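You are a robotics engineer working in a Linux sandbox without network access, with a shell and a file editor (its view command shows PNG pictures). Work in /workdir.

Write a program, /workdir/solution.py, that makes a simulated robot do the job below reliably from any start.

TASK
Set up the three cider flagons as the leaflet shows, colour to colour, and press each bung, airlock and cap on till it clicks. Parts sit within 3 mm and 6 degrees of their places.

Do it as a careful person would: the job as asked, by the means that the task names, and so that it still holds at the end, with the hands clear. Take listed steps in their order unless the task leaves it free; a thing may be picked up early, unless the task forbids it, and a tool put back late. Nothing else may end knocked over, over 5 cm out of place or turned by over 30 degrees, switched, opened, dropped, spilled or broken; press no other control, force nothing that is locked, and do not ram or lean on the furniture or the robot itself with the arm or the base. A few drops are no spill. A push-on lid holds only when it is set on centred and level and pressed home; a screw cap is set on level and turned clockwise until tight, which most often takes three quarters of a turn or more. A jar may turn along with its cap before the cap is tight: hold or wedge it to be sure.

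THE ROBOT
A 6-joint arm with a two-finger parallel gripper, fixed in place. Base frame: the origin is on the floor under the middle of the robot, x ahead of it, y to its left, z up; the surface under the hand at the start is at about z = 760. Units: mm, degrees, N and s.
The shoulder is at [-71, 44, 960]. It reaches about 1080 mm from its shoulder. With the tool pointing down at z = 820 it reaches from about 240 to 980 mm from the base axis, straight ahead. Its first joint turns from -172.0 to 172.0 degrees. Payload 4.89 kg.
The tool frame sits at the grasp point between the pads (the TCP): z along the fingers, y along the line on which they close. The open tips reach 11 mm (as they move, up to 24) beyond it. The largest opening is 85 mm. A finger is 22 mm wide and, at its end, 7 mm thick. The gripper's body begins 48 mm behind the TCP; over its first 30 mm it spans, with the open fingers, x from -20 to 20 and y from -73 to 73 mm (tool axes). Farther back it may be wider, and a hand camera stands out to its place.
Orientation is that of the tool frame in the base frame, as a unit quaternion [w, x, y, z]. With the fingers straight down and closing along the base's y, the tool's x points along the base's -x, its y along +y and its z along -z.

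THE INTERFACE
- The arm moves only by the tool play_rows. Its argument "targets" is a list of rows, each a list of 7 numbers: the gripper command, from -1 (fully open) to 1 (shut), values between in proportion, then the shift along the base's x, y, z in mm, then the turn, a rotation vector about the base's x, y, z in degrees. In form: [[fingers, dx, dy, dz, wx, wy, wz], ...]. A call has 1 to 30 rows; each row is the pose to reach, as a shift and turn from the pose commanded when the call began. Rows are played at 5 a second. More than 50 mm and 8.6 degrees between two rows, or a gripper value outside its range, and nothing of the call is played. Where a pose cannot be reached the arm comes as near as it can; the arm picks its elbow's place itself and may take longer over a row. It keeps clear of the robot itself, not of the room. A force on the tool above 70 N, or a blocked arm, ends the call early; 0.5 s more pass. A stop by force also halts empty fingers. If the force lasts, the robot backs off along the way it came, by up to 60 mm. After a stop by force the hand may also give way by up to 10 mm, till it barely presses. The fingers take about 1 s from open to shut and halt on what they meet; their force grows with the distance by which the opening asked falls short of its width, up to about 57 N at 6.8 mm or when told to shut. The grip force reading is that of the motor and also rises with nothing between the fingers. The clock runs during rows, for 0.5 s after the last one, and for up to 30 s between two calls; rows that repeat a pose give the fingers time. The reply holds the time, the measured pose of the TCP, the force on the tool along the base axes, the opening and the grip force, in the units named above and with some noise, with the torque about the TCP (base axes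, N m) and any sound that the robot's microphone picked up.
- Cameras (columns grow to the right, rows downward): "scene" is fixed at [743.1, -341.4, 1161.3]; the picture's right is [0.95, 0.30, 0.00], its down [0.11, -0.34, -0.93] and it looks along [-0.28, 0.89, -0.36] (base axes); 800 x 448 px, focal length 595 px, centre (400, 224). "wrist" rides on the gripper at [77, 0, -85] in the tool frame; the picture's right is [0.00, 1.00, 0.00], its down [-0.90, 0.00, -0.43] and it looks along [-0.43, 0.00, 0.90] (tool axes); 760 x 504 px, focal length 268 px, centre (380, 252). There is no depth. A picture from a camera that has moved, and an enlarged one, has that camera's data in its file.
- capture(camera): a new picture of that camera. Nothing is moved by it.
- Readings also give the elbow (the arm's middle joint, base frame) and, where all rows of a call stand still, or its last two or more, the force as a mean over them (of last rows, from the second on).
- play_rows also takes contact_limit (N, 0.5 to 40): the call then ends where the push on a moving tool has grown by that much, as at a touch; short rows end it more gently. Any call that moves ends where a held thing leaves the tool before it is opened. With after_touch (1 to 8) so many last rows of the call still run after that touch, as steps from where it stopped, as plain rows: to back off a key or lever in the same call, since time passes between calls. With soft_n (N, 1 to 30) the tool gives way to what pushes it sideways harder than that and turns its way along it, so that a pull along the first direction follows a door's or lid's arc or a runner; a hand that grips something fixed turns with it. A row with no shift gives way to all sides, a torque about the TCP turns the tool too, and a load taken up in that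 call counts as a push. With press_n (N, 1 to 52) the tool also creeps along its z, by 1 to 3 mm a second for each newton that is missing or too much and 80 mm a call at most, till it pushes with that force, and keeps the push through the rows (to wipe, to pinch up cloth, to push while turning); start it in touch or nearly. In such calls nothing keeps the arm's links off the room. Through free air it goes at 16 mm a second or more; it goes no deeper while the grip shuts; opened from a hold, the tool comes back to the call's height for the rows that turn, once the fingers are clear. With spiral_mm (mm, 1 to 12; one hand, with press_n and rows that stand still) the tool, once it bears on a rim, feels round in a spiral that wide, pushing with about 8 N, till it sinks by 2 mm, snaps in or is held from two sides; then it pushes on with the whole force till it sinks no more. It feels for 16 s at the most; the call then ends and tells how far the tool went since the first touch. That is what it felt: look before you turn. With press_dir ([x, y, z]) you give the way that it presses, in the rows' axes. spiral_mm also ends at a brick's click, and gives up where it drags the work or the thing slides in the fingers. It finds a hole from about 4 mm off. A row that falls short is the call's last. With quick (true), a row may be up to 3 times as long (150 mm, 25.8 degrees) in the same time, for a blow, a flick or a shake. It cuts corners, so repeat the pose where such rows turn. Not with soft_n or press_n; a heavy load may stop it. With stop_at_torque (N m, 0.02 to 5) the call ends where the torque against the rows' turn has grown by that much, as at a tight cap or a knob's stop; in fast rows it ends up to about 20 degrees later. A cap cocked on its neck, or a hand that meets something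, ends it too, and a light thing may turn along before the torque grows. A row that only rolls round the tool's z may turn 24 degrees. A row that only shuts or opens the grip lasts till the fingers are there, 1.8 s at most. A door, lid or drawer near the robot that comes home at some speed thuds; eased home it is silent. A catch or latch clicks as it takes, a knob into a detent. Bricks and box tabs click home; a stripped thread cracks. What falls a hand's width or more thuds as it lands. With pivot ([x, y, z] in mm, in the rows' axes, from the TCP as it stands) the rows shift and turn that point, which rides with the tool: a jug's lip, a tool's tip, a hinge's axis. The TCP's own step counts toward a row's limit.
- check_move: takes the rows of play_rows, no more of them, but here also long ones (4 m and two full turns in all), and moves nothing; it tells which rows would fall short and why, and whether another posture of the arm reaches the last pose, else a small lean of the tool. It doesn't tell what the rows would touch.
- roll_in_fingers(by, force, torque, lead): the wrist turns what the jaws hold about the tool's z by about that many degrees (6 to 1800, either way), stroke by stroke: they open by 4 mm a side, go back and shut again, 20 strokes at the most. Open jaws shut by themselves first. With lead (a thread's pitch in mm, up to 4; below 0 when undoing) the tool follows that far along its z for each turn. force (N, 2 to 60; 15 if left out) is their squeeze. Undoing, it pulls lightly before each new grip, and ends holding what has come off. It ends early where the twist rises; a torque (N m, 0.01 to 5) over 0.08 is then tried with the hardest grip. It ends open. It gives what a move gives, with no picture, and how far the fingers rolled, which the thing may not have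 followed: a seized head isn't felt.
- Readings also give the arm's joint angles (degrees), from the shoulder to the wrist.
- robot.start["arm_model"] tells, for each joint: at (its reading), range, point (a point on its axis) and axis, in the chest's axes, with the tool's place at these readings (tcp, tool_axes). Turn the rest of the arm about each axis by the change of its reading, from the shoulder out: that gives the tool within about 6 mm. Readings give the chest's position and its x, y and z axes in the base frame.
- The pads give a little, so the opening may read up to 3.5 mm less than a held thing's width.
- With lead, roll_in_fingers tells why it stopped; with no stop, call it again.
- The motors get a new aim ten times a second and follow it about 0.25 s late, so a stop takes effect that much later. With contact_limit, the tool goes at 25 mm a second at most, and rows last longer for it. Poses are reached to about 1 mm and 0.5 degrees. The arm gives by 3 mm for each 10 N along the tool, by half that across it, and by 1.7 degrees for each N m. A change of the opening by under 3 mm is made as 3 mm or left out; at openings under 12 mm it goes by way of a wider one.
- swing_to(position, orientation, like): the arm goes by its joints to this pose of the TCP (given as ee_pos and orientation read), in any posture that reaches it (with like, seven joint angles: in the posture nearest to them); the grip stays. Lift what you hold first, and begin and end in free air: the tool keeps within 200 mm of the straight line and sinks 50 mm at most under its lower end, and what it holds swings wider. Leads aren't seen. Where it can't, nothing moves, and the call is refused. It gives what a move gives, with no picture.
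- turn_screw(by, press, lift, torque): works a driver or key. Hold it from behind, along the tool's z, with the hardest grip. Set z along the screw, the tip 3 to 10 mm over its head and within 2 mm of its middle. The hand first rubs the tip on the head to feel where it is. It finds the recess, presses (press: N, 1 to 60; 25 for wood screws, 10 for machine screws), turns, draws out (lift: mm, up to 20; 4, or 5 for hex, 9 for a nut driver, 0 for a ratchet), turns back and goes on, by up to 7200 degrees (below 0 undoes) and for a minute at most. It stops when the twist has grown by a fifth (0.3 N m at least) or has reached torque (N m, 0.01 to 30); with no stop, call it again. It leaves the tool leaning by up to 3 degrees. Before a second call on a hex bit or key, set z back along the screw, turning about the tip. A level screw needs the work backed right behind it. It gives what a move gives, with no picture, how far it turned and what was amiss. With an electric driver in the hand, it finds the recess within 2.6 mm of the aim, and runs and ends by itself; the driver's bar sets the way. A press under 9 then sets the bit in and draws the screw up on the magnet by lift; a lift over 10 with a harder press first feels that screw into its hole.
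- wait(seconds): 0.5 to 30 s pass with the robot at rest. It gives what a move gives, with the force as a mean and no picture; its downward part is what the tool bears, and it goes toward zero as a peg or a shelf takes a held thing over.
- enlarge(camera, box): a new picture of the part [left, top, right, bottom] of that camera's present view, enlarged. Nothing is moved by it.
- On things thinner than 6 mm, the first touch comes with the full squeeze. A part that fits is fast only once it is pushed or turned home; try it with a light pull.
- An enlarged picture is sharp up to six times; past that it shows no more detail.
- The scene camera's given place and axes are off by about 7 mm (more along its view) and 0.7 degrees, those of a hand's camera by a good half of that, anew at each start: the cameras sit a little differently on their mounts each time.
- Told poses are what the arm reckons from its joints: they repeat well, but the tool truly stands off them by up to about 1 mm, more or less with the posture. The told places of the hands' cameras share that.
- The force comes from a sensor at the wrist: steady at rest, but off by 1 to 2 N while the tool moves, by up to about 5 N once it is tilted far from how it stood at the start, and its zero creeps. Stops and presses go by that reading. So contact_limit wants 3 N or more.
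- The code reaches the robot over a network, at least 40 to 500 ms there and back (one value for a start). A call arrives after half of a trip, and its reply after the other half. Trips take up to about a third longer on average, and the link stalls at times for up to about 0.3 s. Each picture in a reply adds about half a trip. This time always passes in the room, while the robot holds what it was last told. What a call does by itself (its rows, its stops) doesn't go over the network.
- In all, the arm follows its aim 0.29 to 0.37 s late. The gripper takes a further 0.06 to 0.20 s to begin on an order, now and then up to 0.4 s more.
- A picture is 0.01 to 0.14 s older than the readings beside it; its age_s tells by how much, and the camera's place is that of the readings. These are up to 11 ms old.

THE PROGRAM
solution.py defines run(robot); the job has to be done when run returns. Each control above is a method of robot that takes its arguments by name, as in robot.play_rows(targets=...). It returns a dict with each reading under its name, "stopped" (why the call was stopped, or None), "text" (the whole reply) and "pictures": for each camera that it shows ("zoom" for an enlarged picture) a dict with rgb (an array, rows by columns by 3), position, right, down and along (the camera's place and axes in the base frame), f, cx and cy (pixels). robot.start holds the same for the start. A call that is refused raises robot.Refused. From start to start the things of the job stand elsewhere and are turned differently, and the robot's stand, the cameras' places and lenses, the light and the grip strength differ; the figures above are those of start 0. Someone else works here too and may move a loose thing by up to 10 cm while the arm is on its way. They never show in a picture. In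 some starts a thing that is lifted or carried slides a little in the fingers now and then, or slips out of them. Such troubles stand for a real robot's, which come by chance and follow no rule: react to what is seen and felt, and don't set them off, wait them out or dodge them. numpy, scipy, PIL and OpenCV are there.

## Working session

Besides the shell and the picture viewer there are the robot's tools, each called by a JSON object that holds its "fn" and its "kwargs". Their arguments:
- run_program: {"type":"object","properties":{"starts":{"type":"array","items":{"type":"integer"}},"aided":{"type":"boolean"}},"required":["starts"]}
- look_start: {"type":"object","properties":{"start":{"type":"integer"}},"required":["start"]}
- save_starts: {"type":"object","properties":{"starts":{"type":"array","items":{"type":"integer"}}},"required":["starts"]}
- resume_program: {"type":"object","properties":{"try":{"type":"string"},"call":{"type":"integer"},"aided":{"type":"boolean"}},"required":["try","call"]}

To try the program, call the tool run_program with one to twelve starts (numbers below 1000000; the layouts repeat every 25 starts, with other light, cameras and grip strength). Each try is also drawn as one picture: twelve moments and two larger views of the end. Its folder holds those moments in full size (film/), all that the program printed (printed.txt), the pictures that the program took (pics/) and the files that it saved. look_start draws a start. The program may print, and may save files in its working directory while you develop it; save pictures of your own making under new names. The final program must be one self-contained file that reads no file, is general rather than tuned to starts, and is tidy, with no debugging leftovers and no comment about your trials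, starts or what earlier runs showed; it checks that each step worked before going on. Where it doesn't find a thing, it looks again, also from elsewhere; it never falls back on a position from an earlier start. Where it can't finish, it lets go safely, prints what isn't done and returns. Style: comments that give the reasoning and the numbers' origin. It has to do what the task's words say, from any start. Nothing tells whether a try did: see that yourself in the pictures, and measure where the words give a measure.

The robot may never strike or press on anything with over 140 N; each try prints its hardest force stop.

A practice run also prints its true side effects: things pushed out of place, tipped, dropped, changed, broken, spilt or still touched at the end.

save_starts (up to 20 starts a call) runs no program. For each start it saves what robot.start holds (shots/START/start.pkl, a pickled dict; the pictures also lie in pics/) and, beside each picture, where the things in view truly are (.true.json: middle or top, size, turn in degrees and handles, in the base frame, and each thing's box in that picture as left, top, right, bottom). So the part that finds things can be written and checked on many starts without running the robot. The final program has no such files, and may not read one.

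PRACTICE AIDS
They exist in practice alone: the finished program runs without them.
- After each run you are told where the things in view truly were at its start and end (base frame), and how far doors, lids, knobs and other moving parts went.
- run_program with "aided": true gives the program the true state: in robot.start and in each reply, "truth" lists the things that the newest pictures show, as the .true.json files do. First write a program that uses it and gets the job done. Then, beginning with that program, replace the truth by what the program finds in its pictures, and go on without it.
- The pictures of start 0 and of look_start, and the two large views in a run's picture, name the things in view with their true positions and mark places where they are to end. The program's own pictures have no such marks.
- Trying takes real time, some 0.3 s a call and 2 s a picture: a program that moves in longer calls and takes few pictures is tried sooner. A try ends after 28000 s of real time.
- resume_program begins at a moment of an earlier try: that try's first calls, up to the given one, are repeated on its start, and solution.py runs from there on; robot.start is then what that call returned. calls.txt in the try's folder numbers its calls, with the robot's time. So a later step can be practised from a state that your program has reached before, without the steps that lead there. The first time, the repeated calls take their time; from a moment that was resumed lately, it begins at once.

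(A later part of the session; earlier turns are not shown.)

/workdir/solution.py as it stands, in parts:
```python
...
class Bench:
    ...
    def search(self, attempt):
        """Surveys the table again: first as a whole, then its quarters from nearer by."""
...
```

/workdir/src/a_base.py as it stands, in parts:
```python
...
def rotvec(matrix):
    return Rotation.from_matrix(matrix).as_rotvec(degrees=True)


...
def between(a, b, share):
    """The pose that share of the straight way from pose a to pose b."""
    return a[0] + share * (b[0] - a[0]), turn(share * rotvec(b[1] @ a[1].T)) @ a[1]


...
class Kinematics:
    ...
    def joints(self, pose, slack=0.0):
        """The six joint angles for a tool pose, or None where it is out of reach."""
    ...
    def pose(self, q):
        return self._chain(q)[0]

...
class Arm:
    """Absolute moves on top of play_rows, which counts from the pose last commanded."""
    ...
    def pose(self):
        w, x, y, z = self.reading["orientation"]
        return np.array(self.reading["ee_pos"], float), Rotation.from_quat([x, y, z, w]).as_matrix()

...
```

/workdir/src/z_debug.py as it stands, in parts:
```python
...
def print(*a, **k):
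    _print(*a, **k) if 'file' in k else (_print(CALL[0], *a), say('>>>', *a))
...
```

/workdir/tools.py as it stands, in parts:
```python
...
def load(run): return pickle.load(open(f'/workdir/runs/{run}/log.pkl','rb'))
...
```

```bash
cd /workdir; cat > t22.py <<'E'
import pickle, numpy as np
from scipy.spatial.transform import Rotation as R
L=pickle.load(open('runs/034_start17/log.pkl','rb'))
for l in L:
    if 155<=l['call']<=186: print(l['call'], l['hand'][0].round(1), R.from_matrix(l['hand'][1]).as_quat().round(4).tolist())
E
python t22.py; cat old/xh.py | head -50; cat src/e_plan.py
```

```text
155 [ 393.1 -526.4 1004.8] [0.6625, 0.6385, -0.3458, 0.184]
156 [ 393.1 -526.4 1004.8] [0.6625, 0.6385, -0.3458, 0.184]
158 [ 192.3 -576.1  983.8] [0.7053, 0.6813, -0.1952, 0.0171]
159 [ 192.4 -576.1  983.8] [0.7053, 0.6813, -0.1952, 0.0171]
161 [  82.9 -608.1  973.1] [0.6673, 0.7185, 0.0968, 0.1706]
162 [  82.9 -608.2  973.2] [0.6674, 0.7184, 0.0966, 0.1706]
165 [ 257.2 -655.1  917.2] [-0.5141, 0.7794, 0.3561, -0.0374]
169 [ 159.6 -591.9  919.9] [0.254, 0.9668, -0.0257, -0.0145]
171 [ 147.  -556.8  987.2] [0.2665, 0.9448, -0.1348, 0.1345]
172 [ 147.  -556.8  987.2] [0.2665, 0.9448, -0.1348, 0.1345]
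174 [ 271.8 -565.7  950.3] [0.2789, 0.9078, -0.2299, -0.2125]
175 [ 271.8 -565.7  950.3] [0.2789, 0.9079, -0.2299, -0.2125]
177 [ 234.5 -549.7  942.9] [0.2707, 0.9054, -0.1899, -0.2661]
178 [ 234.5 -549.8  942.9] [0.2707, 0.9054, -0.19, -0.2661]
180 [ 214.7 -626.   941.9] [-0.0452, 0.9574, 0.1956, -0.2075]
181 [ 214.7 -626.   942. ] [-0.0452, 0.9574, 0.1956, -0.2075]
183 [  77.4 -573.6  939.4] [-0.0069, 0.9698, 0.1241, 0.2098]
185 [ 260.1 -636.3  916.8] [-0.5188, 0.7216, 0.3954, -0.2317]
import numpy as np
np.set_printoptions(precision=1,suppress=True,linewidth=200)
class X:
    def __init__(s,robot,gap,z0,xy):
        s.r=robot; s.gap=gap; s.z0=z0; s.xy=xy; s.out=open('x.txt','w'); s.last=robot.start; s.aim=np.array(robot.start['ee_pos'],float); s.heard=[]
    def mv(s,d,n=1,rest=2,tag=None,**k):
        g=float(np.clip(1-2*s.gap/85,-1,1))
        rows=[[g,*(np.array(d,float)*(i+1)/n),0,0,0] for i in range(n)]; rows+=[rows[-1]]*rest
        r=s.last=s.r.play_rows(targets=rows,**k); s.aim=np.array(r['ee_pos']) if r['stopped'] else s.aim+d
        h=[l for l in r['text'].splitlines() if l.startswith('heard')]; s.heard+=h
        if tag or h: s.p(tag,'xy',np.array(r['ee_pos'][:2]),'h %.1f'%s.h,'F',np.array(r.get('mean force') or r['force']),'gap %.1f/%.0f'%(r['finger_gap'],r['gripper_force']),*h,(r['stopped'] or '')[:40])
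        return r
    def p(s,*a): print(*a,file=s.out,flush=True)
    @property
    def h(s): return s.last['ee_pos'][2]-s.z0
    @property
    def F(s): return (s.last.get('mean force') or s.last['force'])[2]
    def to(s,h,step=5,xy=None,**k):
        d=np.array([0,0,s.z0+h-s.aim[2]]);
        if xy is not None: d[:2]=np.array(xy)-s.aim[:2]
        return s.mv(d,min(26,int(np.linalg.norm(d)/step)+1),**k)
    def grip(s,gap,tag='grip'): s.gap=gap; s.mv([0,0,0],1,4,tag)
    def truth(s):
        t=s.r.capture(camera='wrist').get('truth',[])
        s.p('    ',[(x['name'][:5],x['centre'],x['tilt']) for x in t if x['name'] in('bung','stoneware flagon','airlock','dust cap') and np.hypot(x['centre'][0]-s.xy[0],x['centre'][1]-s.xy[1])<15])
    def press(s,htop,limit=50):
        s.heard=[]; s.to(htop+25); s.grip(0,None); s.to(htop+14,xy=s.xy); s.to(htop-6,2,contact_limit=4.,tag='touch')
        while s.F<limit and not s.heard: s.mv([0,0,-3],2,1,'press')
        s.to(htop+25); s.truth()
    def yaws(s):
        t=s.r.capture(camera='wrist').get('truth',[])
        y={q['name'][:4]:q for q in t if q['name'] in('bung','stoneware flagon') and np.hypot(q['centre'][0]-s.xy[0],q['centre'][1]-s.xy[1])<15}
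        if len(y)<2: return 'unseen'
        return 'flagon %.0f bung %.0f z %.0f/%.0f rel %.0f'%(y['ston']['yaw'],y['bung']['yaw'],y['ston']['centre'][2],y['bung']['centre'][2],(y['bung']['yaw']-y['ston']['yaw']+45)%90-45)
    def tw(s,angles,dz=0,tag='tw',**k):
        g=float(np.clip(1-2*s.gap/85,-1,1))
        s.last=s.r.play_rows(targets=[[g,0,0,dz,0,0,a] for a in angles],**k); s.aim[2]+=dz
        h=[l for l in s.last['text'].splitlines() if l.startswith('heard')]; s.heard+=h
        if tag: s.p(tag,angles[-1],'t %.1f'%s.last['clock'],'h %.1f F'%s.h,np.array(s.last['force']),s.last['wrist_torque'][2],h,s.last['stopped'] or '',s.yaws())


# ------------------------------------------------------------------------------------------
# Keeping clear. The room is a relief: the height of whatever is highest over each spot.
# The hand and the arm stay above it, so straight up is always a safe way out.
# ------------------------------------------------------------------------------------------

# Margins (mm) for the fingertips, the rest of the hand and the arm, from tight to roomy, and
# what each grade costs in the choice of a grasp.
GRADES = (((1, 2, 10), 14.0), ((1, 5, 10), 8.0), ((2, 10, 18), 3.0), ((5, 10, 18), 0.8), ((10, 18, 28), 0.0))
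MARGINS = (0, 1, 2, 5, 10, 18, 28)


class Relief:
    def __init__(self, plan, heights):
        self.plan, self.grown = plan, {0: heights}

    def depth(self, points, margin):
        """How deep each point lies under the relief, once that is widened by the margin."""
        for less, more in zip(MARGINS, MARGINS[1:MARGINS.index(margin) + 1]):
            if more not in self.grown:
                disc = np.hypot(*np.mgrid[less - more:more - less + 1, less - more:more - less + 1])
                self.grown[more] = cv2.dilate(self.grown[less], np.uint8(disc < more - less + 0.3))
        cells = np.clip(self.plan.cells(points) + 0.5, 0, self.plan.count - 1).astype(int)
        return self.grown[margin][cells[..., 1], cells[..., 0]] - points[..., 2]


class Table:
    """The table's level, the mat on it, and the clutter: all that is not modelled as a thing."""

    def __init__(self, tray):
        self.tray = tray
        self.fine, self.coarse = Plan(tray.pose[0], 560, 1), Plan(tray.pose[0], 560, 4)
        self.on_mat = np.zeros((self.coarse.count,) * 2, bool)
        self.clutter = 300.0                           # till it has been seen: higher than the leaflet
        self.stamps = {}

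    @property
    def level(self):
        return self.tray.pose[0][2]

    def learn_mat(self, views):
        self.on_mat |= mat_outline(self.coarse.paint(views, "mat", self.level) > 0.5)

    def learn_clutter(self, views, things):
        """On the mat, clutter reaches up to where some view first sees past it. Beside the mat
        nothing is known, so the relief rises there to the height of fruit and tumblers."""
        plan = self.coarse
        empty = [view.map("clear") * ((view.map("mat") > 0.4) | silhouettes(view, things, 3))
                 for view in views]
        solid, height = self.on_mat.copy(), np.zeros(self.on_mat.shape, np.float32)
        for z in range(2, 280, 12):
            points = plan.points(self.level + z)[solid]
            solid[solid] = np.max([view.sample(mask, view.project(points)[0])
                                   for view, mask in zip(views, empty)], axis=0) < 0.5
            # What is under 20 mm across is a shadow or an outline.
            solid = ndimage.binary_opening(solid, np.ones((5, 5)))
            height[solid] = z + 12
        outside = plan.cell * ndimage.distance_transform_edt(~self.on_mat)
        height = np.where(self.on_mat, height, np.minimum(25 + 0.8 * outside, 150)).astype(np.float32)
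        cells = np.rint(plan.cells(self.fine.points(0.0))).astype(int)
        self.clutter = height[cells[..., 1], cells[..., 0]]

    def _stamp(self, thing):
        """The window of the fine grid that a thing covers, and its top's height in there."""
        key = thing.size, thing.pose[0].tobytes(), thing.pose[1].tobytes()
        if key not in self.stamps:
            corners = self.fine.cells(thing.corners)
            low, high = (np.clip(end, 0, self.fine.count - 1).astype(int)
                         for end in (corners.min(axis=0), corners.max(axis=0) + 2))
            window = np.s_[low[1]:high[1], low[0]:high[0]]
            above = thing.local(self.fine.place(*np.mgrid[window], 2000.0))
            down = -UP[None] @ thing.pose[1]
            top = 2000.0 - np.min([piece.entry(above.reshape(-1, 3), down) for piece in thing.pieces],
                                  axis=0).reshape(above.shape[:2])
            if thing.kind == "tray":
                across = np.min([np.hypot(above[..., 0] - x, above[..., 1])
                                 for x in WELL_PITCH * np.arange(-1, 2)], axis=0)
                top[across < WELL_RADIUS] = self.level + WELL_FLOOR
            self.stamps[key] = window, top
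        return self.stamps[key]

    def relief(self, things, clutter=True):
        heights = np.full((self.fine.count,) * 2, self.level + self.clutter * clutter, np.float32)
        for thing in things:
            window, top = self._stamp(thing)
            heights[window] = np.maximum(heights[window], top)
        return Relief(self.fine, heights)


@cache
def hand_skin(gap):
    """Points on the fingertips, and more thinly on the rest of the hand."""
    pieces = hand_shape(gap)
    tips = [pieces[i] for i in (0, 1, 4, 5)]
    return (np.vstack([piece.skin(5.0) for piece in tips]),
            np.vstack([piece.skin(16.0) for piece in pieces if piece not in tips]))


# The lower half of a ball, as directions from its middle.
UNDERSIDE = np.array([-UP] + [heading(a) * np.cos(dip) - UP * np.sin(dip)
                              for a in range(0, 360, 45) for dip in (0.1, 0.8)])


def arm_skin(kinematics, joints):
    centres, radii = kinematics.balls(joints)
    # The four balls at the shoulder stay within the robot's own stand.
    return (centres[4:, None] + radii[4:, None, None] * UNDERSIDE).reshape(-1, 3)


def placed(pose, points):
    return pose[0] + points @ pose[1].T


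def backed_off(pose, distance):
    return shifted(pose, -distance * pose[1][:, 2])


def tightness(kinematics, relief, stops, worst=np.inf):
    """What it costs to put the hand at these (pose, gap) stops: inf if it touches or can't reach,
    or if the cost would be above `worst`."""
    tips = np.vstack([placed(pose, hand_skin(gap)[0]) for pose, gap in stops])
    # Downward the fingertips need just 2 mm, for they have to reach round flat things.
    grades = list(takewhile(lambda grade: relief.depth(tips, grade[0][0]).max() < 0.2 - min(grade[0][0], 2),
                            [grade for grade in GRADES if grade[1] <= worst]))
    joints = [kinematics.joints(pose) for pose, _ in (stops[0], stops[-1]) if grades]
    if not grades or any(q is None for q in joints):
        return np.inf
    hand = np.vstack([placed(pose, hand_skin(gap)[1]) for pose, gap in stops])
    arm = np.vstack([arm_skin(kinematics, q) for q in joints])
    # The last 15 degrees before a joint's limit leave little room for corrections.
    spare = np.minimum(joints - kinematics.limits[:, 0], kinematics.limits[:, 1] - joints).min()
    for margins, cost in reversed(grades):
        if all(relief.depth(points, margin).max() < -margin
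               for points, margin in zip((hand, arm), margins[1:])):
            return cost + 3.0 * ramp(spare, 15.0, 0.0)
    return np.inf


def path_through(kinematics, relief, stations, gap, load, margins):
    """Poses through the stations: straight up as far as needed, across with all joints turning
    evenly, and straight down. None where that is out of reach."""
    corners = [kinematics.joints(pose, slack=10) for pose in stations]
    if any(q is None for q in corners):
        return None
    joints = []
    for (start, goal), (first, last) in zip(pairwise(stations), pairwise(corners)):
        count = int(max(np.abs(last - first).max() / 5, np.linalg.norm(goal[0] - start[0]) / 25)) + 1
        joints += list(np.linspace(first, last, count + 1))
    poses = [stations[0]] + [kinematics.pose(q) for q in joints[1:-1]] + [stations[-1]]
    (tips, hand), (near, far) = hand_skin(gap), margins
    skins = [(tips, near), (hand, far)]
    if load:
        skins.append((load.corners, near))
    if load and load.kind == "flagon":                 # it is full: keep it upright all the way
        poses[1:-1] = [(point, shortest_turn(axes @ load.axis, UP) @ axes) for point, axes in poses[1:-1]]
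    for _ in range(3):                                 # lifting moves the arm's links, so check again
        lack = np.array([max(relief.depth(arm_skin(kinematics, q), far).max(),
                             *(relief.depth(placed(pose, points), margin).max() for points, margin in skins))
                         for pose, q in zip(poses, joints)]) + near
        heights = ndimage.maximum_filter1d([point[2] for point, _ in poses] + np.maximum(lack, 0), 3)
        # One rise and one descent, without bobbing in between.
        heights = np.minimum(np.maximum.accumulate(heights), np.maximum.accumulate(heights[::-1])[::-1])
        poses = [(np.array([*point[:2], z]), axes) for (point, axes), z in zip(poses, heights)]
        joints = [kinematics.joints(pose, slack=8) for pose in poses]
        if any(q is None for q in joints):
            return None
        if lack.max() < 1:
            break
    # The arm lags by two rows; standing that long at the corners keeps it from cutting them.
    return poses[:1] * 2 + poses + poses[-1:] * 2 + stations[-1:]


def route(kinematics, relief, start, goal, gap, load=None):
    """A clear way from start to goal, or None. `load` is the thing carried, with its pose in the
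    tool's axes; it is taken round tall things rather than over them."""
    def rise(poses):
        return max(point[2] for point, _ in poses) - max(start[0][2], goal[0][2])

    def effort(poses):
        return sum(np.linalg.norm(b[0] - a[0]) for a, b in pairwise(poses)) + 3 * rise(poses)

    first, last = kinematics.joints(start, slack=10), kinematics.joints(goal, slack=2)
    if first is None or last is None:
        return None
    for margins in ((18, 28), (10, 18), (5, 10)):      # for the fingertips, and for all behind them
        ways = [path_through(kinematics, relief, [start, goal], gap, load, margins)]
        if not ways[0] or (load and rise(ways[0]) > 60):
            for share, side, far in product((0.2, 0.5, 0.8), range(0, 360, 45), (130, 260)):
                bend = shifted(kinematics.pose(first + share * (last - first)), far * heading(side))
                ways.append(path_through(kinematics, relief, [start, bend, goal], gap, load, margins))
        if any(ways):
            return min(filter(None, ways), key=effort)
    return None


# ------------------------------------------------------------------------------------------
# Grasps
# ------------------------------------------------------------------------------------------

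SPARES = ((9, 0.0), (5, 0.7), (3, 2.0))     # room between each open pad and the part, and its cost
BACK_OFF = 40.0                             # the straight approach, longer than any part is gripped
# From so high a held part shows clear of its seat; the full flagon just has to clear the tray.
HOVER = {"flagon": 40.0, "bung": 75.0, "airlock": 75.0, "cap": 75.0}
SPINS = {spin: turn(UP * spin) for spin in range(0, 360, 15)}


class Grasp:
    """The tool's pose in a part's axes. Turned about the part's axis it is just as good."""

    def __init__(self, pose, width, cost):
        self.width, self.cost, self.slant = width, cost, angle_between(pose[1][:, 2], -UP)
        self.poses = [(spin @ pose[0], spin @ pose[1]) for spin in SPINS.values()]


@cache
def grasps(kind):
    """Grasps across the part's axis at every slant, the better the more of it the pads cover."""
    low, high, width, spots = GRIPPED[kind]
    along, tip, found = np.outer(np.arange(low + 0.5, high), UP), tip_reach(width), []
    for slant in range(-60, 61, 15) if kind == "flagon" else range(-165, 181, 15):
        axes = tool_down(0, slant)
        for spot, depth, aside in product(spots, (3.5, 5, 8, 12), (-6, 0, 6)):
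            point = UP * spot + axes @ [aside, 0, depth - tip]
            x, _, z = ((along - point) @ axes).T
            # The pad is 22 mm wide; its outer 2 mm and its last millimetre don't count.
            covered = np.sum((np.abs(x) < 9) & (z < tip - 1) & (z > tip - 35))
            corners = point + np.array([(11, 0, tip), (-11, 0, tip)]) @ axes.T
            if covered >= 8 and (kind != "flagon" or corners[:, 2].min() > low):
                cost = 0.4 * max(0, min(18, high - low) - covered) + 0.15 * abs(aside)
                # With the camera on the side of its lower end, that end can be seen going in.
                found.append(Grasp((point, axes), width, cost + 0.1 * (12 - depth) + 1.0 * (slant > 20)))
    if kind == "airlock":
        # Where its sides can't be got at, an airlock is taken end to end. Pads that go 13 mm past its
        # axis bear well on the cup's rim below as well as above; with 7 mm their corners just do.
        for side, (depth, cost) in product((-1, 1), ((13, 6.0), (10, 7.0), (7, 9.0))):
            axes = turn([90 * side, 0, 0]) @ tool_down(0)
            found.append(Grasp((UP * 35 + axes @ [0, 0, depth - tip_reach(70)], axes), 70, cost))
    return found


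def lean_cost(degrees):
    """A leaning hand needs more room and sees less."""
    return 2.0 * (degrees / 45.0) ** 2


def holds(kinematics, grasp, part_pose, relief, limit, liking=None):
    """The ways to take or leave a part at a pose with this grasp that cost less than the limit:
    {spin about the part's axis: (cost, tool pose, opening)}."""
    found = {}
    for spin, tool in zip(SPINS, (compose(part_pose, pose) for pose in grasp.poses)):
        lean = np.degrees(np.arccos(np.clip(-tool[1][2, 2], -1, 1)))
        base = lean_cost(lean) + 6.0 * abs(tool[1][2, 1])     # pads that don't close level push it about
        if lean > 110 or base > limit or relief.depth(placed(tool, hand_skin(grasp.width)[0]), 1).max() > 0:
            continue
        if kinematics.joints(shifted(tool, max(HOVER.values()) * UP)) is None:
            continue
        base += liking(tool) if liking else 0.0
        for spare, price in SPARES:
            opening, best = min(grasp.width + 2 * spare, 85), found.get(spin, (limit,))[0]
            if base + price < best:
                stops = [(tool, grasp.width)] + [(backed_off(tool, way), opening)
                                                 for way in (0, 7, 15, 25, BACK_OFF)]
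                cost = base + price + tightness(kinematics, relief, stops, best - base - price)
                if cost < best:
                    found[spin] = cost, tool, opening
    return found


class Transfer(NamedTuple):
    cost: float
    width: float                 # of the part between the pads
    take: tuple                  # the tool's pose and opening at the part
    take_opening: int
    leave: tuple                 # and at the goal
    leave_opening: int


def plan_transfer(kinematics, part, goal, relief, limit=30.0, likings=(None, None)):
    """The cheapest grasp that suits both the part's pose and the goal, or None."""
    labelled = part.kind == "flagon"
    poses = [pose if labelled else (pose[0], axes_about(pose[1][:, 2])) for pose in (part.pose, goal)]
    tilts = [angle_between(pose[1][:, 2], UP) for pose in poses]

    def least(grasp):
        """The cost that the two leans alone come to."""
        leans = [abs(grasp.slant - tilt) for tilt in tilts]
        return grasp.cost + sum(map(lean_cost, leans)) if leans[0] < 80 else np.inf

    best = None
    for grasp in sorted(grasps(part.kind), key=least):
        if least(grasp) >= limit:
            break
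        takes = holds(kinematics, grasp, poses[0], relief,
                      limit - grasp.cost - lean_cost(abs(grasp.slant - tilts[1])), likings[0])
        if not takes:
            continue
        left = limit - grasp.cost - min(cost for cost, _, _ in takes.values())
        leaves = holds(kinematics, grasp, poses[1], relief, left, likings[1])
        for spin, other in product(takes, leaves):
            # A flagon set down with its label astray has to be turned afterwards.
            cost = grasp.cost + takes[spin][0] + leaves[other][0] + 8.0 * (labelled and spin != other)
            if cost < limit:
                best, limit = Transfer(cost, grasp.width, *takes[spin][1:], *leaves[other][1:]), cost
    return best
```

```bash
cd /workdir; cp solution.py old/sol_034_dev.py; cat src/a_base.py > solution.py; cat >> solution.py <<'E'

import pickle
def run(robot):
    print(robot.start.keys())
    class R: pass
    st = dict(robot.start)
    import os
    arm = Arm.__new__(Arm)
    r = robot.play_rows(targets=[[-0.23,0,0,0,0,0,0]])
    print(r['text'])
    p0 = np.array(r['ee_pos']); w,x,y,z = r['orientation']; R0 = Rotation.from_quat([x,y,z,w]).as_matrix()
    R1 = Rotation.from_quat([-0.0069, 0.9698, 0.1241, 0.2098]).as_matrix(); p1 = np.array([77.4,-573.6,939.4])
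    a, b = (p0, R0), (p1, R1)
    poses = [between(a, b, s) for s in np.linspace(0, 1.46, 15)[1:]]
    rows = [[-0.23, *(p-p0).tolist(), *rotvec(q @ R0.T).tolist()] for p, q in poses]
    print(robot.check_move(targets=rows)['text'])
    r = robot.play_rows(targets=rows)
    print(r['text']); print({k: v for k, v in r.items() if k not in ('text', 'pictures', 'truth')})
    r = robot.play_rows(targets=[[-0.23,0,0,0,0,0,0]]*2)
    print(r['text'])
E
```

```text
(no output)
```

{"fn": "resume_program", "kwargs": {"try": "034_start17", "call": 181, "aided": true}}

```text
start 17: the program ran to its end; ended at 449 s after 4 calls; force stops 0; side effects: none; picture: runs/035_start17/film.png
truly, at the start (base frame, mm): stoneware flagon middle [270.0, -728.0, 807.0], turned 54.0 degrees; stoneware flagon middle [149.0, -596.0, 807.0], turned 31.0 degrees; stoneware flagon middle [408.0, -882.0, 807.0], turned -120.0 degrees; bung middle [411.0, -407.0, 753.0], turned 77.0 degrees; airlock middle [337.0, -470.0, 757.0], turned -132.0 degrees; dust cap middle [649.0, -753.0, 746.0], turned 4.0 degrees; bung middle [563.0, -630.0, 753.0], turned 85.0 degrees; airlock middle [427.0, -542.0, 762.0], turned 115.0 degrees; dust cap middle [492.0, -787.0, 746.0], turned 76.0 degrees; bung middle [689.0, -550.0, 753.0], turned 148.0 degrees; airlock middle [615.0, -312.0, 756.0], turned -72.0 degrees; dust cap middle [353.0, -795.0, 746.0], turned -148.0 degrees; tumbler middle [-28.0, -735.0, 808.0], turned 45.0 degrees; tumbler middle [-113.0, -778.0, 808.0], turned 45.0 degrees; cider flagons leaflet middle [285.0, -335.0, 873.0], turned 45.0 degrees
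truly, at the end (base frame, mm): stoneware flagon middle [352.0, -627.0, 813.0], turned 46.0 degrees; stoneware flagon middle [100.0, -562.0, 807.0], turned 32.0 degrees; stoneware flagon middle [408.0, -882.0, 807.0], turned -120.0 degrees; bung middle [411.0, -407.0, 753.0], turned 77.0 degrees; airlock middle [659.0, -637.0, 756.0], turned 135.0 degrees; dust cap middle [566.0, -725.0, 746.0], turned -71.0 degrees; bung middle [563.0, -630.0, 753.0], turned 85.0 degrees; airlock middle [560.0, -177.0, 756.0], turned 0.0 degrees; dust cap middle [471.0, -733.0, 746.0], turned -149.0 degrees; bung middle [689.0, -550.0, 753.0], turned 148.0 degrees; airlock middle [615.0, -312.0, 756.0], turned -72.0 degrees; dust cap middle [353.0, -795.0, 746.0], turned -148.0 degrees; tumbler middle [-28.0, -735.0, 808.0], turned 45.0 degrees; tumbler middle [-113.0, -778.0, 808.0], turned 45.0 degrees; cider flagons leaflet middle [285.0, -335.0, 873.0], turned 45.0 degrees; quince middle [215.0, -944.0, 801.0], turned 134.0 degrees
truly, parts that move: left balance pan turns from -10 (shut) to 10 (open) degrees: 0 at the start, 0 to 0 on the way, 0 at the end
rce', 'joint angles', 'elbow', 'chest position', 'chest axes', '3.15 times; it has an f, cx and cy of its own', 'truth', 'pictures', 'arm_model'])
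clock: 444.8
ee_pos: [214.8, -626.1, 941.7]
orientation: [-0.208, -0.046, 0.957, 0.196]
force: [-2.2, 0.5, -1.6]
mean force: [-2.11, 0.57, -1.5]
wrist_torque: [0.04, -0.17, -0.02]
finger_gap: 52.3
gripper_force: 0.0
joint angles: [-80.5, 40.3, 0.0, 63.7, 77.4, 110.5, -81.0]
elbow: [111.9, -270.0, 1284.0]
joints allow a turn about the tool's z of: [250.0, -90.0]
chest position: [0.0, 0.1, 960.0]
chest axes: [[1.0, 0.0, 0.0], [0.0, 1.0, 0.0], [0.0, 0.0, 1.0]]
would fall short: row 10, 11, 12, 13, 14 (row 10: the arm would meet the robot's body; short by 7.0 mm and 2.0 degrees; no clear posture reaches the last pose from here; it does with the tool turned by [21.0, -3.0, 22.0] degrees about the base axes)
clock: 447.5
ee_pos: [78.0, -573.9, 939.4]
orientation: [0.209, -0.008, 0.97, 0.123]
force: [0.7, 0.4, 0.6]
wrist_torque: [-0.05, 0.1, -0.01]
finger_gap: 52.3
gripper_force: 0.1
joint angles: [-109.3, 23.9, 0.0, 89.9, 91.5, 72.5, -113.6]
elbow: [9.9, -164.9, 1349.0]
out of reach, approached as far as the arm can: row 10 (row 10: the arm would meet the robot's body; short by 7.0 mm and 2.0 degrees)
joints allow a turn about the tool's z of: [280.0, -60.0]
chest position: [0.0, 0.1, 960.0]
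chest axes: [[1.0, -0.0001, 0.0], [0.0001, 1.0, 0.0], [0.0, 0.0, 1.0]]
{'stopped': None, 'clock': 447.5, 'ee_pos': [78.0, -573.9, 939.4], 'orientation': [0.209, -0.008, 0.97, 0.123], 'force': [0.7, 0.4, 0.6], 'wrist_torque': [-0.05, 0.1, -0.01], 'finger_gap': 52.3, 'gripper_force': 0.1, 'joint angles': [-109.3, 23.9, 0.0, 89.9, 91.5, 72.5, -113.6], 'elbow': [9.9, -164.9, 1349.0], 'out of reach, approached as far as the arm can': "row 10 (row 10: the arm would meet the robot's body; short by 7.0 mm and 2.0 degrees)", "joints allow a turn about the tool's z of": [280.0, -60.0], 'chest position': [0.0, 0.1, 960.0], 'chest axes': [[1.0, -0.0001, 0.0], [0.0001, 1.0, 0.0], [0.0, 0.0, 1.0]]}
clock: 448.6
ee_pos: [78.1, -573.9, 939.3]
orientation: [0.208, -0.008, 0.97, 0.123]
force: [1.1, 0.6, 0.8]
mean force: [1.12, 0.58, 0.7]
wrist_torque: [-0.08, 0.14, -0.01]
finger_gap: 52.3
gripper_force: 0.0
joint angles: [-109.2, 23.9, 0.0, 89.8, 91.5, 72.6, -113.6]
elbow: [9.9, -164.9, 1349.0]
joints allow a turn about the tool's z of: [280.0, -60.0]
chest position: [0.0, 0.1, 960.0]
chest axes: [[1.0, 0.0, 0.0], [0.0, 1.0, 0.0], [0.0, 0.0, 1.0]]
```

View /workdir/runs/035_start17/film.png

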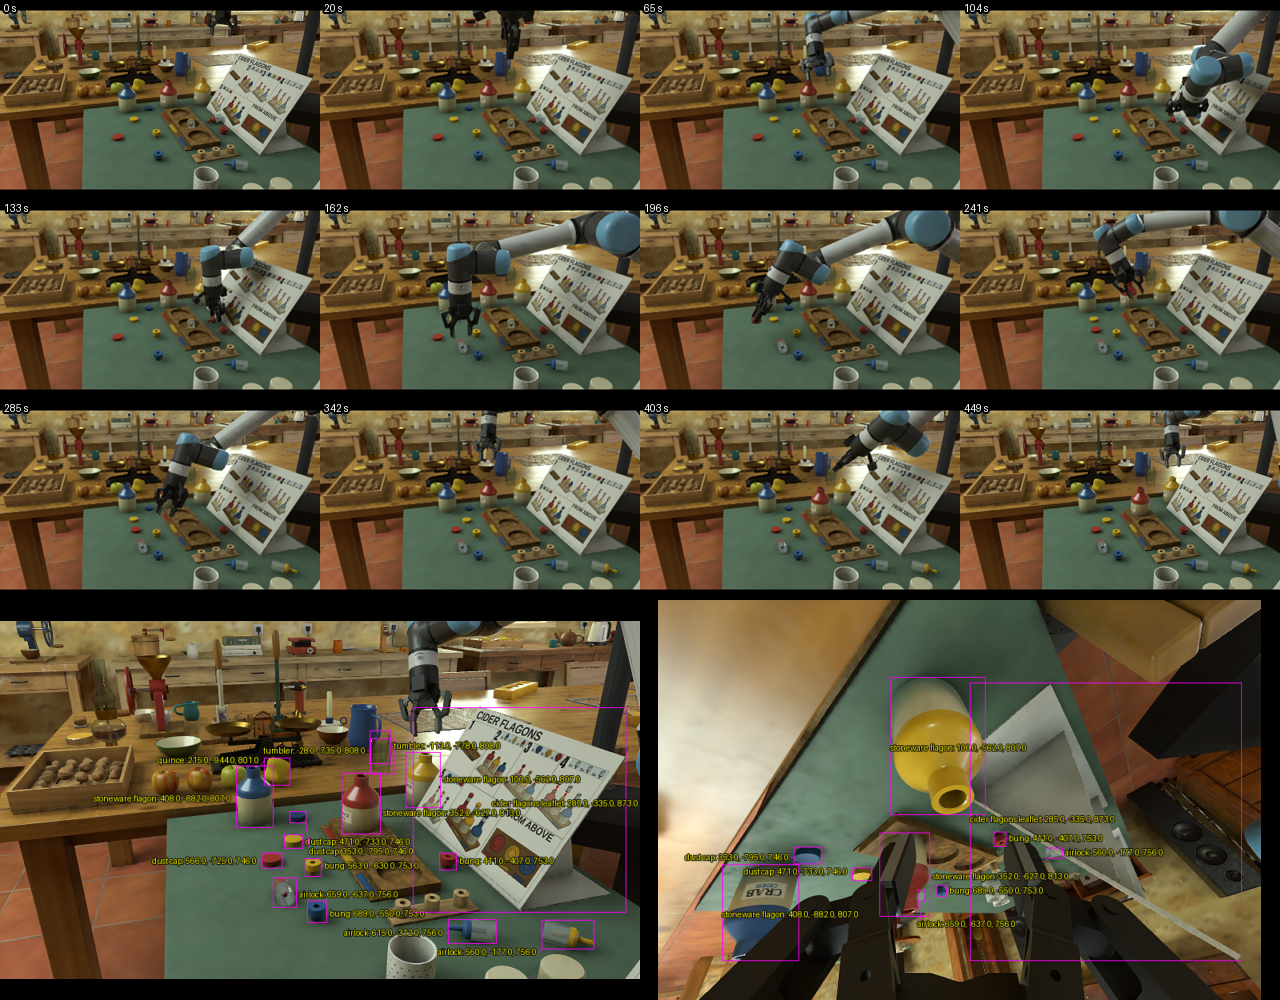

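```bash
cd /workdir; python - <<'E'
import pickle, numpy as np
for s in (17,4,0):
    d=pickle.load(open(f'shots/{s}/start.pkl','rb'))
    print(s, d['ee_pos'], d['joint angles'], d['chest position'], d['chest axes'], d['pictures']['scene']['position'])
    if s==17: print(d['arm_model']); print(d['text'])
E
```

```text
17 [16.3, -561.8, 1080.5] [-108.2, 8.1, 0.0, 90.5, 98.6, 90.0, -108.2] [0.0, 0.1, 960.0] [[1.0, -0.0002, 0.0], [0.0002, 1.0, 0.0], [0.0, 0.0, 1.0]] [1293.3 -200.5 1235.2]
{'at': [-108.18, 8.06, 0.0, 90.49, 98.56, 90.02, -108.17], 'range': [[-170.0, 170.0], [-95.0, 112.0], [0.0, 0.0], [2.0, 164.0], [-66.0, 273.0], [-170.0, 170.0], [-175.0, 175.0]], 'point': [[60.0, 0.0, 0.0], [191.1, -43.0, 0.0], [191.1, -43.0, 0.0], [48.1, -58.8, 420.8], [-72.9, -427.1, 362.5], [47.8, -466.7, 362.5], [16.6, -561.8, 262.5]], 'axis': [[0.0, 0.0, 1.0], [0.9501, -0.3119, 0.0], [0.0, 0.0, 0.0], [0.9501, -0.3119, 0.0], [-0.9501, 0.3119, 0.0], [0.3119, 0.9501, -0.0002], [-0.0004, -0.0001, -1.0]], 'slides': [False, False, False, False, False, False, False], 'tcp': [16.5, -561.8, 120.5], 'tool_axes': [[-1.0, 0.0, 0.0004], [0.0, 1.0, -0.0001], [-0.0004, -0.0001, -1.0]]}
clock: 0.0
ee_pos: [16.3, -561.8, 1080.5]
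orientation: [0.0, 0.0, 1.0, 0.0]
force: [0.0, 0.0, 0.0]
wrist_torque: [0.0, 0.0, 0.0]
finger_gap: 85.2
gripper_force: 0.1
joint angles: [-108.2, 8.1, 0.0, 90.5, 98.6, 90.0, -108.2]
elbow: [47.8, -59.0, 1381.1]
chest position: [0.0, 0.1, 960.0]
chest axes: [[1.0, -0.0002, 0.0], [0.0002, 1.0, 0.0], [0.0, 0.0, 1.0]]
4 [432.0, 188.7, 1016.3] [8.1, -10.6, 0.0, 118.3, 107.7, 90.0, 8.1] [-0.0, 0.0, 959.9] [[1.0, 0.0, 0.0], [0.0, 1.0, 0.0], [0.0, 0.0, 1.0]] [ 618.3 -394.9 1177.3]
0 [118.8, 596.2, 980.0] [71.4, 16.4, 0.0, 95.4, 111.8, 90.0, 71.4] [-0.0, 0.1, 960.0] [[1.0, 0.0, 0.0], [0.0, 1.0, 0.0], [0.0, 0.0, 1.0]] [ 743.1 -341.4 1161.3]
```

```bash
cd /workdir; cat src/a_base.py > solution.py; cat >> solution.py <<'E'

import pickle, re
def run(robot):
    arm = Arm(robot); K = arm.kinematics
    q0 = K.joints(arm.pose, slack=10); out = []
    f = open('x.txt', 'w')
    print(q0.round(0), K.limits.tolist(), file=f)
    for q2, q3 in ((-20, 120), (-5, 110), (10, 90), (25, 80), (40, 60), (55, 45)):
        for sign in (1, -1):
            qs = [np.array([q1, q2, q3, q2 + q3, 90, np.clip(q0[5], -100, 100)]) for q1 in np.linspace(q0[0], sign * 165, 30)]
            poses = [K.pose(q) for q in qs]
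            rows = [[-1, *(p - arm.aim[0]).tolist(), *rotvec(r @ arm.aim[1].T).tolist()] for p, r in poses]
            try: t = robot.check_move(targets=rows)['text']
            except Exception as e: t = 'refused ' + str(e)
            m = re.search(r'row ([\d, ]+)', t)
            bad = [int(x) for x in m.group(1).replace(' ', '').strip(',').split(',')] if m and 'short' in t else []
            print(q2, q3, sign, [int(qs[i - 1][0]) for i in bad], t[-170:].replace('\n', ' '), file=f)
    f.close()
E
```

```text
(no output)
```

{"fn": "run_program", "kwargs": {"starts": [17,4,0,9], "aided": true}}

```text
start 17: the program ran to its end; ended at 1 s after 12 calls; force stops 0; side effects: none; picture: runs/036_start17/film.png
truly, at the start (base frame, mm): stoneware flagon middle [270.0, -728.0, 807.0], turned 54.0 degrees; stoneware flagon middle [149.0, -596.0, 807.0], turned 31.0 degrees; stoneware flagon middle [408.0, -882.0, 807.0], turned -120.0 degrees; bung middle [411.0, -407.0, 753.0], turned 77.0 degrees; airlock middle [337.0, -470.0, 757.0], turned -132.0 degrees; dust cap middle [649.0, -753.0, 746.0], turned 4.0 degrees; bung middle [563.0, -630.0, 753.0], turned 85.0 degrees; airlock middle [427.0, -542.0, 762.0], turned 115.0 degrees; dust cap middle [492.0, -787.0, 746.0], turned 76.0 degrees; bung middle [689.0, -550.0, 753.0], turned 148.0 degrees; airlock middle [615.0, -312.0, 756.0], turned -72.0 degrees; dust cap middle [353.0, -795.0, 746.0], turned -148.0 degrees; tumbler middle [-28.0, -735.0, 808.0], turned 45.0 degrees; tumbler middle [-113.0, -778.0, 808.0], turned 45.0 degrees; cider flagons leaflet middle [285.0, -335.0, 873.0], turned 45.0 degrees
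truly, at the end (base frame, mm): stoneware flagon middle [270.0, -728.0, 807.0], turned 54.0 degrees; stoneware flagon middle [149.0, -596.0, 807.0], turned 31.0 degrees; stoneware flagon middle [408.0, -882.0, 807.0], turned -120.0 degrees; bung middle [411.0, -407.0, 753.0], turned 77.0 degrees; airlock middle [337.0, -470.0, 757.0], turned -132.0 degrees; dust cap middle [649.0, -753.0, 746.0], turned 4.0 degrees; bung middle [563.0, -630.0, 753.0], turned 85.0 degrees; airlock middle [427.0, -542.0, 762.0], turned 115.0 degrees; dust cap middle [492.0, -787.0, 746.0], turned 76.0 degrees; bung middle [689.0, -550.0, 753.0], turned 148.0 degrees; airlock middle [615.0, -312.0, 756.0], turned -72.0 degrees; dust cap middle [353.0, -795.0, 746.0], turned -148.0 degrees; tumbler middle [-28.0, -735.0, 808.0], turned 45.0 degrees; tumbler middle [-113.0, -778.0, 808.0], turned 45.0 degrees; cider flagons leaflet middle [285.0, -335.0, 873.0], turned 45.0 degrees

start 4: the program ran to its end; ended at 1 s after 12 calls; force stops 0; side effects: none; picture: runs/036_start4/film.png
truly, at the start (base frame, mm): stoneware flagon middle [473.0, 612.0, 807.0], turned 13.0 degrees; stoneware flagon middle [575.0, 745.0, 807.0], turned 122.0 degrees; stoneware flagon middle [338.0, 369.0, 807.0], turned -20.0 degrees; bung middle [680.0, 264.0, 753.0], turned 126.0 degrees; airlock middle [901.0, 339.0, 756.0], turned 70.0 degrees; dust cap middle [469.0, 319.0, 746.0], turned -93.0 degrees; bung middle [723.0, 569.0, 753.0], turned -164.0 degrees; airlock middle [569.0, 349.0, 756.0], turned -120.0 degrees; dust cap middle [711.0, 184.0, 746.0], turned 177.0 degrees; bung middle [466.0, 482.0, 753.0], turned -148.0 degrees; airlock middle [598.0, 174.0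, 756.0], turned 16.0 degrees; dust cap middle [808.0, 490.0, 746.0], turned 146.0 degrees
truly, at the end (base frame, mm): stoneware flagon middle [473.0, 612.0, 807.0], turned 13.0 degrees; stoneware flagon middle [575.0, 745.0, 807.0], turned 122.0 degrees; stoneware flagon middle [338.0, 369.0, 807.0], turned -20.0 degrees; bung middle [680.0, 264.0, 753.0], turned 126.0 degrees; airlock middle [901.0, 339.0, 756.0], turned 70.0 degrees; dust cap middle [469.0, 319.0, 746.0], turned -93.0 degrees; bung middle [723.0, 569.0, 753.0], turned -164.0 degrees; airlock middle [569.0, 349.0, 756.0], turned -120.0 degrees; dust cap middle [711.0, 184.0, 746.0], turned 177.0 degrees; bung middle [466.0, 482.0, 753.0], turned -148.0 degrees; airlock middle [598.0, 174.0, 756.0], turned 16.0 degrees; dust cap middle [808.0, 490.0, 746.0], turned 146.0 degrees

start 0: the program ran to its end; ended at 1 s after 12 calls; force stops 0; side effects: none; picture: runs/036_start0/film.png
truly, at the start (base frame, mm): stoneware flagon middle [369.0, 611.0, 807.0], turned -30.0 degrees; stoneware flagon middle [467.0, 716.0, 807.0], turned -61.0 degrees; stoneware flagon middle [387.0, 336.0, 807.0], turned 125.0 degrees; bung middle [563.0, 225.0, 753.0], turned -35.0 degrees; airlock middle [482.0, 212.0, 756.0], turned -30.0 degrees; dust cap middle [496.0, 302.0, 746.0], turned 50.0 degrees; bung middle [554.0, 659.0, 753.0], turned -140.0 degrees; airlock middle [538.0, 443.0, 782.0], turned -22.0 degrees; dust cap middle [643.0, 195.0, 746.0], turned -136.0 degrees; bung middle [619.0, 617.0, 753.0], turned -109.0 degrees; airlock middle [599.0, 583.0, 756.0], turned 46.0 degrees; dust cap middle [413.0, 472.0, 746.0], turned -5.0 degrees; apple middle [98.0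, 623.0, 791.0], turned -145.0 degrees; apple middle [35.0, 559.0, 792.0], turned 130.0 degrees; quince middle [187.0, 704.0, 801.0], turned 44.0 degrees; right balance pan middle [-18.0, 760.0, 877.0], turned to 0.0 degrees (shut -10.0, open 10.0)
truly, at the end (base frame, mm): stoneware flagon middle [369.0, 611.0, 807.0], turned -30.0 degrees; stoneware flagon middle [467.0, 716.0, 807.0], turned -61.0 degrees; stoneware flagon middle [387.0, 336.0, 807.0], turned 125.0 degrees; bung middle [563.0, 225.0, 753.0], turned -35.0 degrees; airlock middle [482.0, 212.0, 756.0], turned -30.0 degrees; dust cap middle [496.0, 302.0, 746.0], turned 50.0 degrees; bung middle [554.0, 659.0, 753.0], turned -140.0 degrees; airlock middle [538.0, 443.0, 782.0], turned -22.0 degrees; dust cap middle [643.0, 195.0, 746.0], turned -136.0 degrees; bung middle [619.0, 617.0, 753.0], turned -109.0 degrees; airlock middle [599.0, 583.0, 756.0], turned 46.0 degrees; dust cap middle [413.0, 472.0, 746.0], turned -5.0 degrees; apple middle [98.0, 623.0, 791.0], turned -145.0 degrees; apple middle [35.0, 559.0, 792.0], turned 130.0 degrees; quince middle [187.0, 704.0, 801.0], turned 44.0 degrees; right balance pan middle [-18.0, 760.0, 877.0], turned to 0.0 degrees (shut -10.0, open 10.0)
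truly, parts that move: right balance pan turns from -10 (shut) to 10 (open) degrees: 0 at the start, 0 to 0 on the way, 0 at the end

start 9: the program ran to its end; ended at 1 s after 12 calls; force stops 0; side effects: none; picture: runs/036_start9/film.png
truly, at the start (base frame, mm): stoneware flagon middle [509.0, 701.0, 807.0], turned 10.0 degrees; stoneware flagon middle [619.0, 810.0, 807.0], turned 140.0 degrees; stoneware flagon middle [382.0, 561.0, 807.0], turned -8.0 degrees; bung middle [804.0, 541.0, 753.0], turned 174.0 degrees; airlock middle [736.0, 588.0, 760.0], turned 25.0 degrees; dust cap middle [520.0, 351.0, 746.0], turned 66.0 degrees; bung middle [634.0, 381.0, 753.0], turned 31.0 degrees; airlock middle [785.0, 466.0, 763.0], turned 174.0 degrees; dust cap middle [632.0, 293.0, 746.0], turned 94.0 degrees; bung middle [569.0, 442.0, 753.0], turned -68.0 degrees; airlock middle [772.0, 255.0, 756.0], turned 141.0 degrees; dust cap middle [487.0, 437.0, 746.0], turned 158.0 degrees
truly, at the end (base frame, mm): stoneware flagon middle [509.0, 701.0, 807.0], turned 10.0 degrees; stoneware flagon middle [619.0, 810.0, 807.0], turned 140.0 degrees; stoneware flagon middle [382.0, 561.0, 807.0], turned -8.0 degrees; bung middle [804.0, 541.0, 753.0], turned 174.0 degrees; airlock middle [736.0, 588.0, 760.0], turned 25.0 degrees; dust cap middle [520.0, 351.0, 746.0], turned 66.0 degrees; bung middle [634.0, 381.0, 753.0], turned 31.0 degrees; airlock middle [785.0, 466.0, 763.0], turned 174.0 degrees; dust cap middle [632.0, 293.0, 746.0], turned 94.0 degrees; bung middle [569.0, 442.0, 753.0], turned -68.0 degrees; airlock middle [772.0, 255.0, 756.0], turned 141.0 degrees; dust cap middle [487.0, 437.0, 746.0], turned 158.0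 degrees
```

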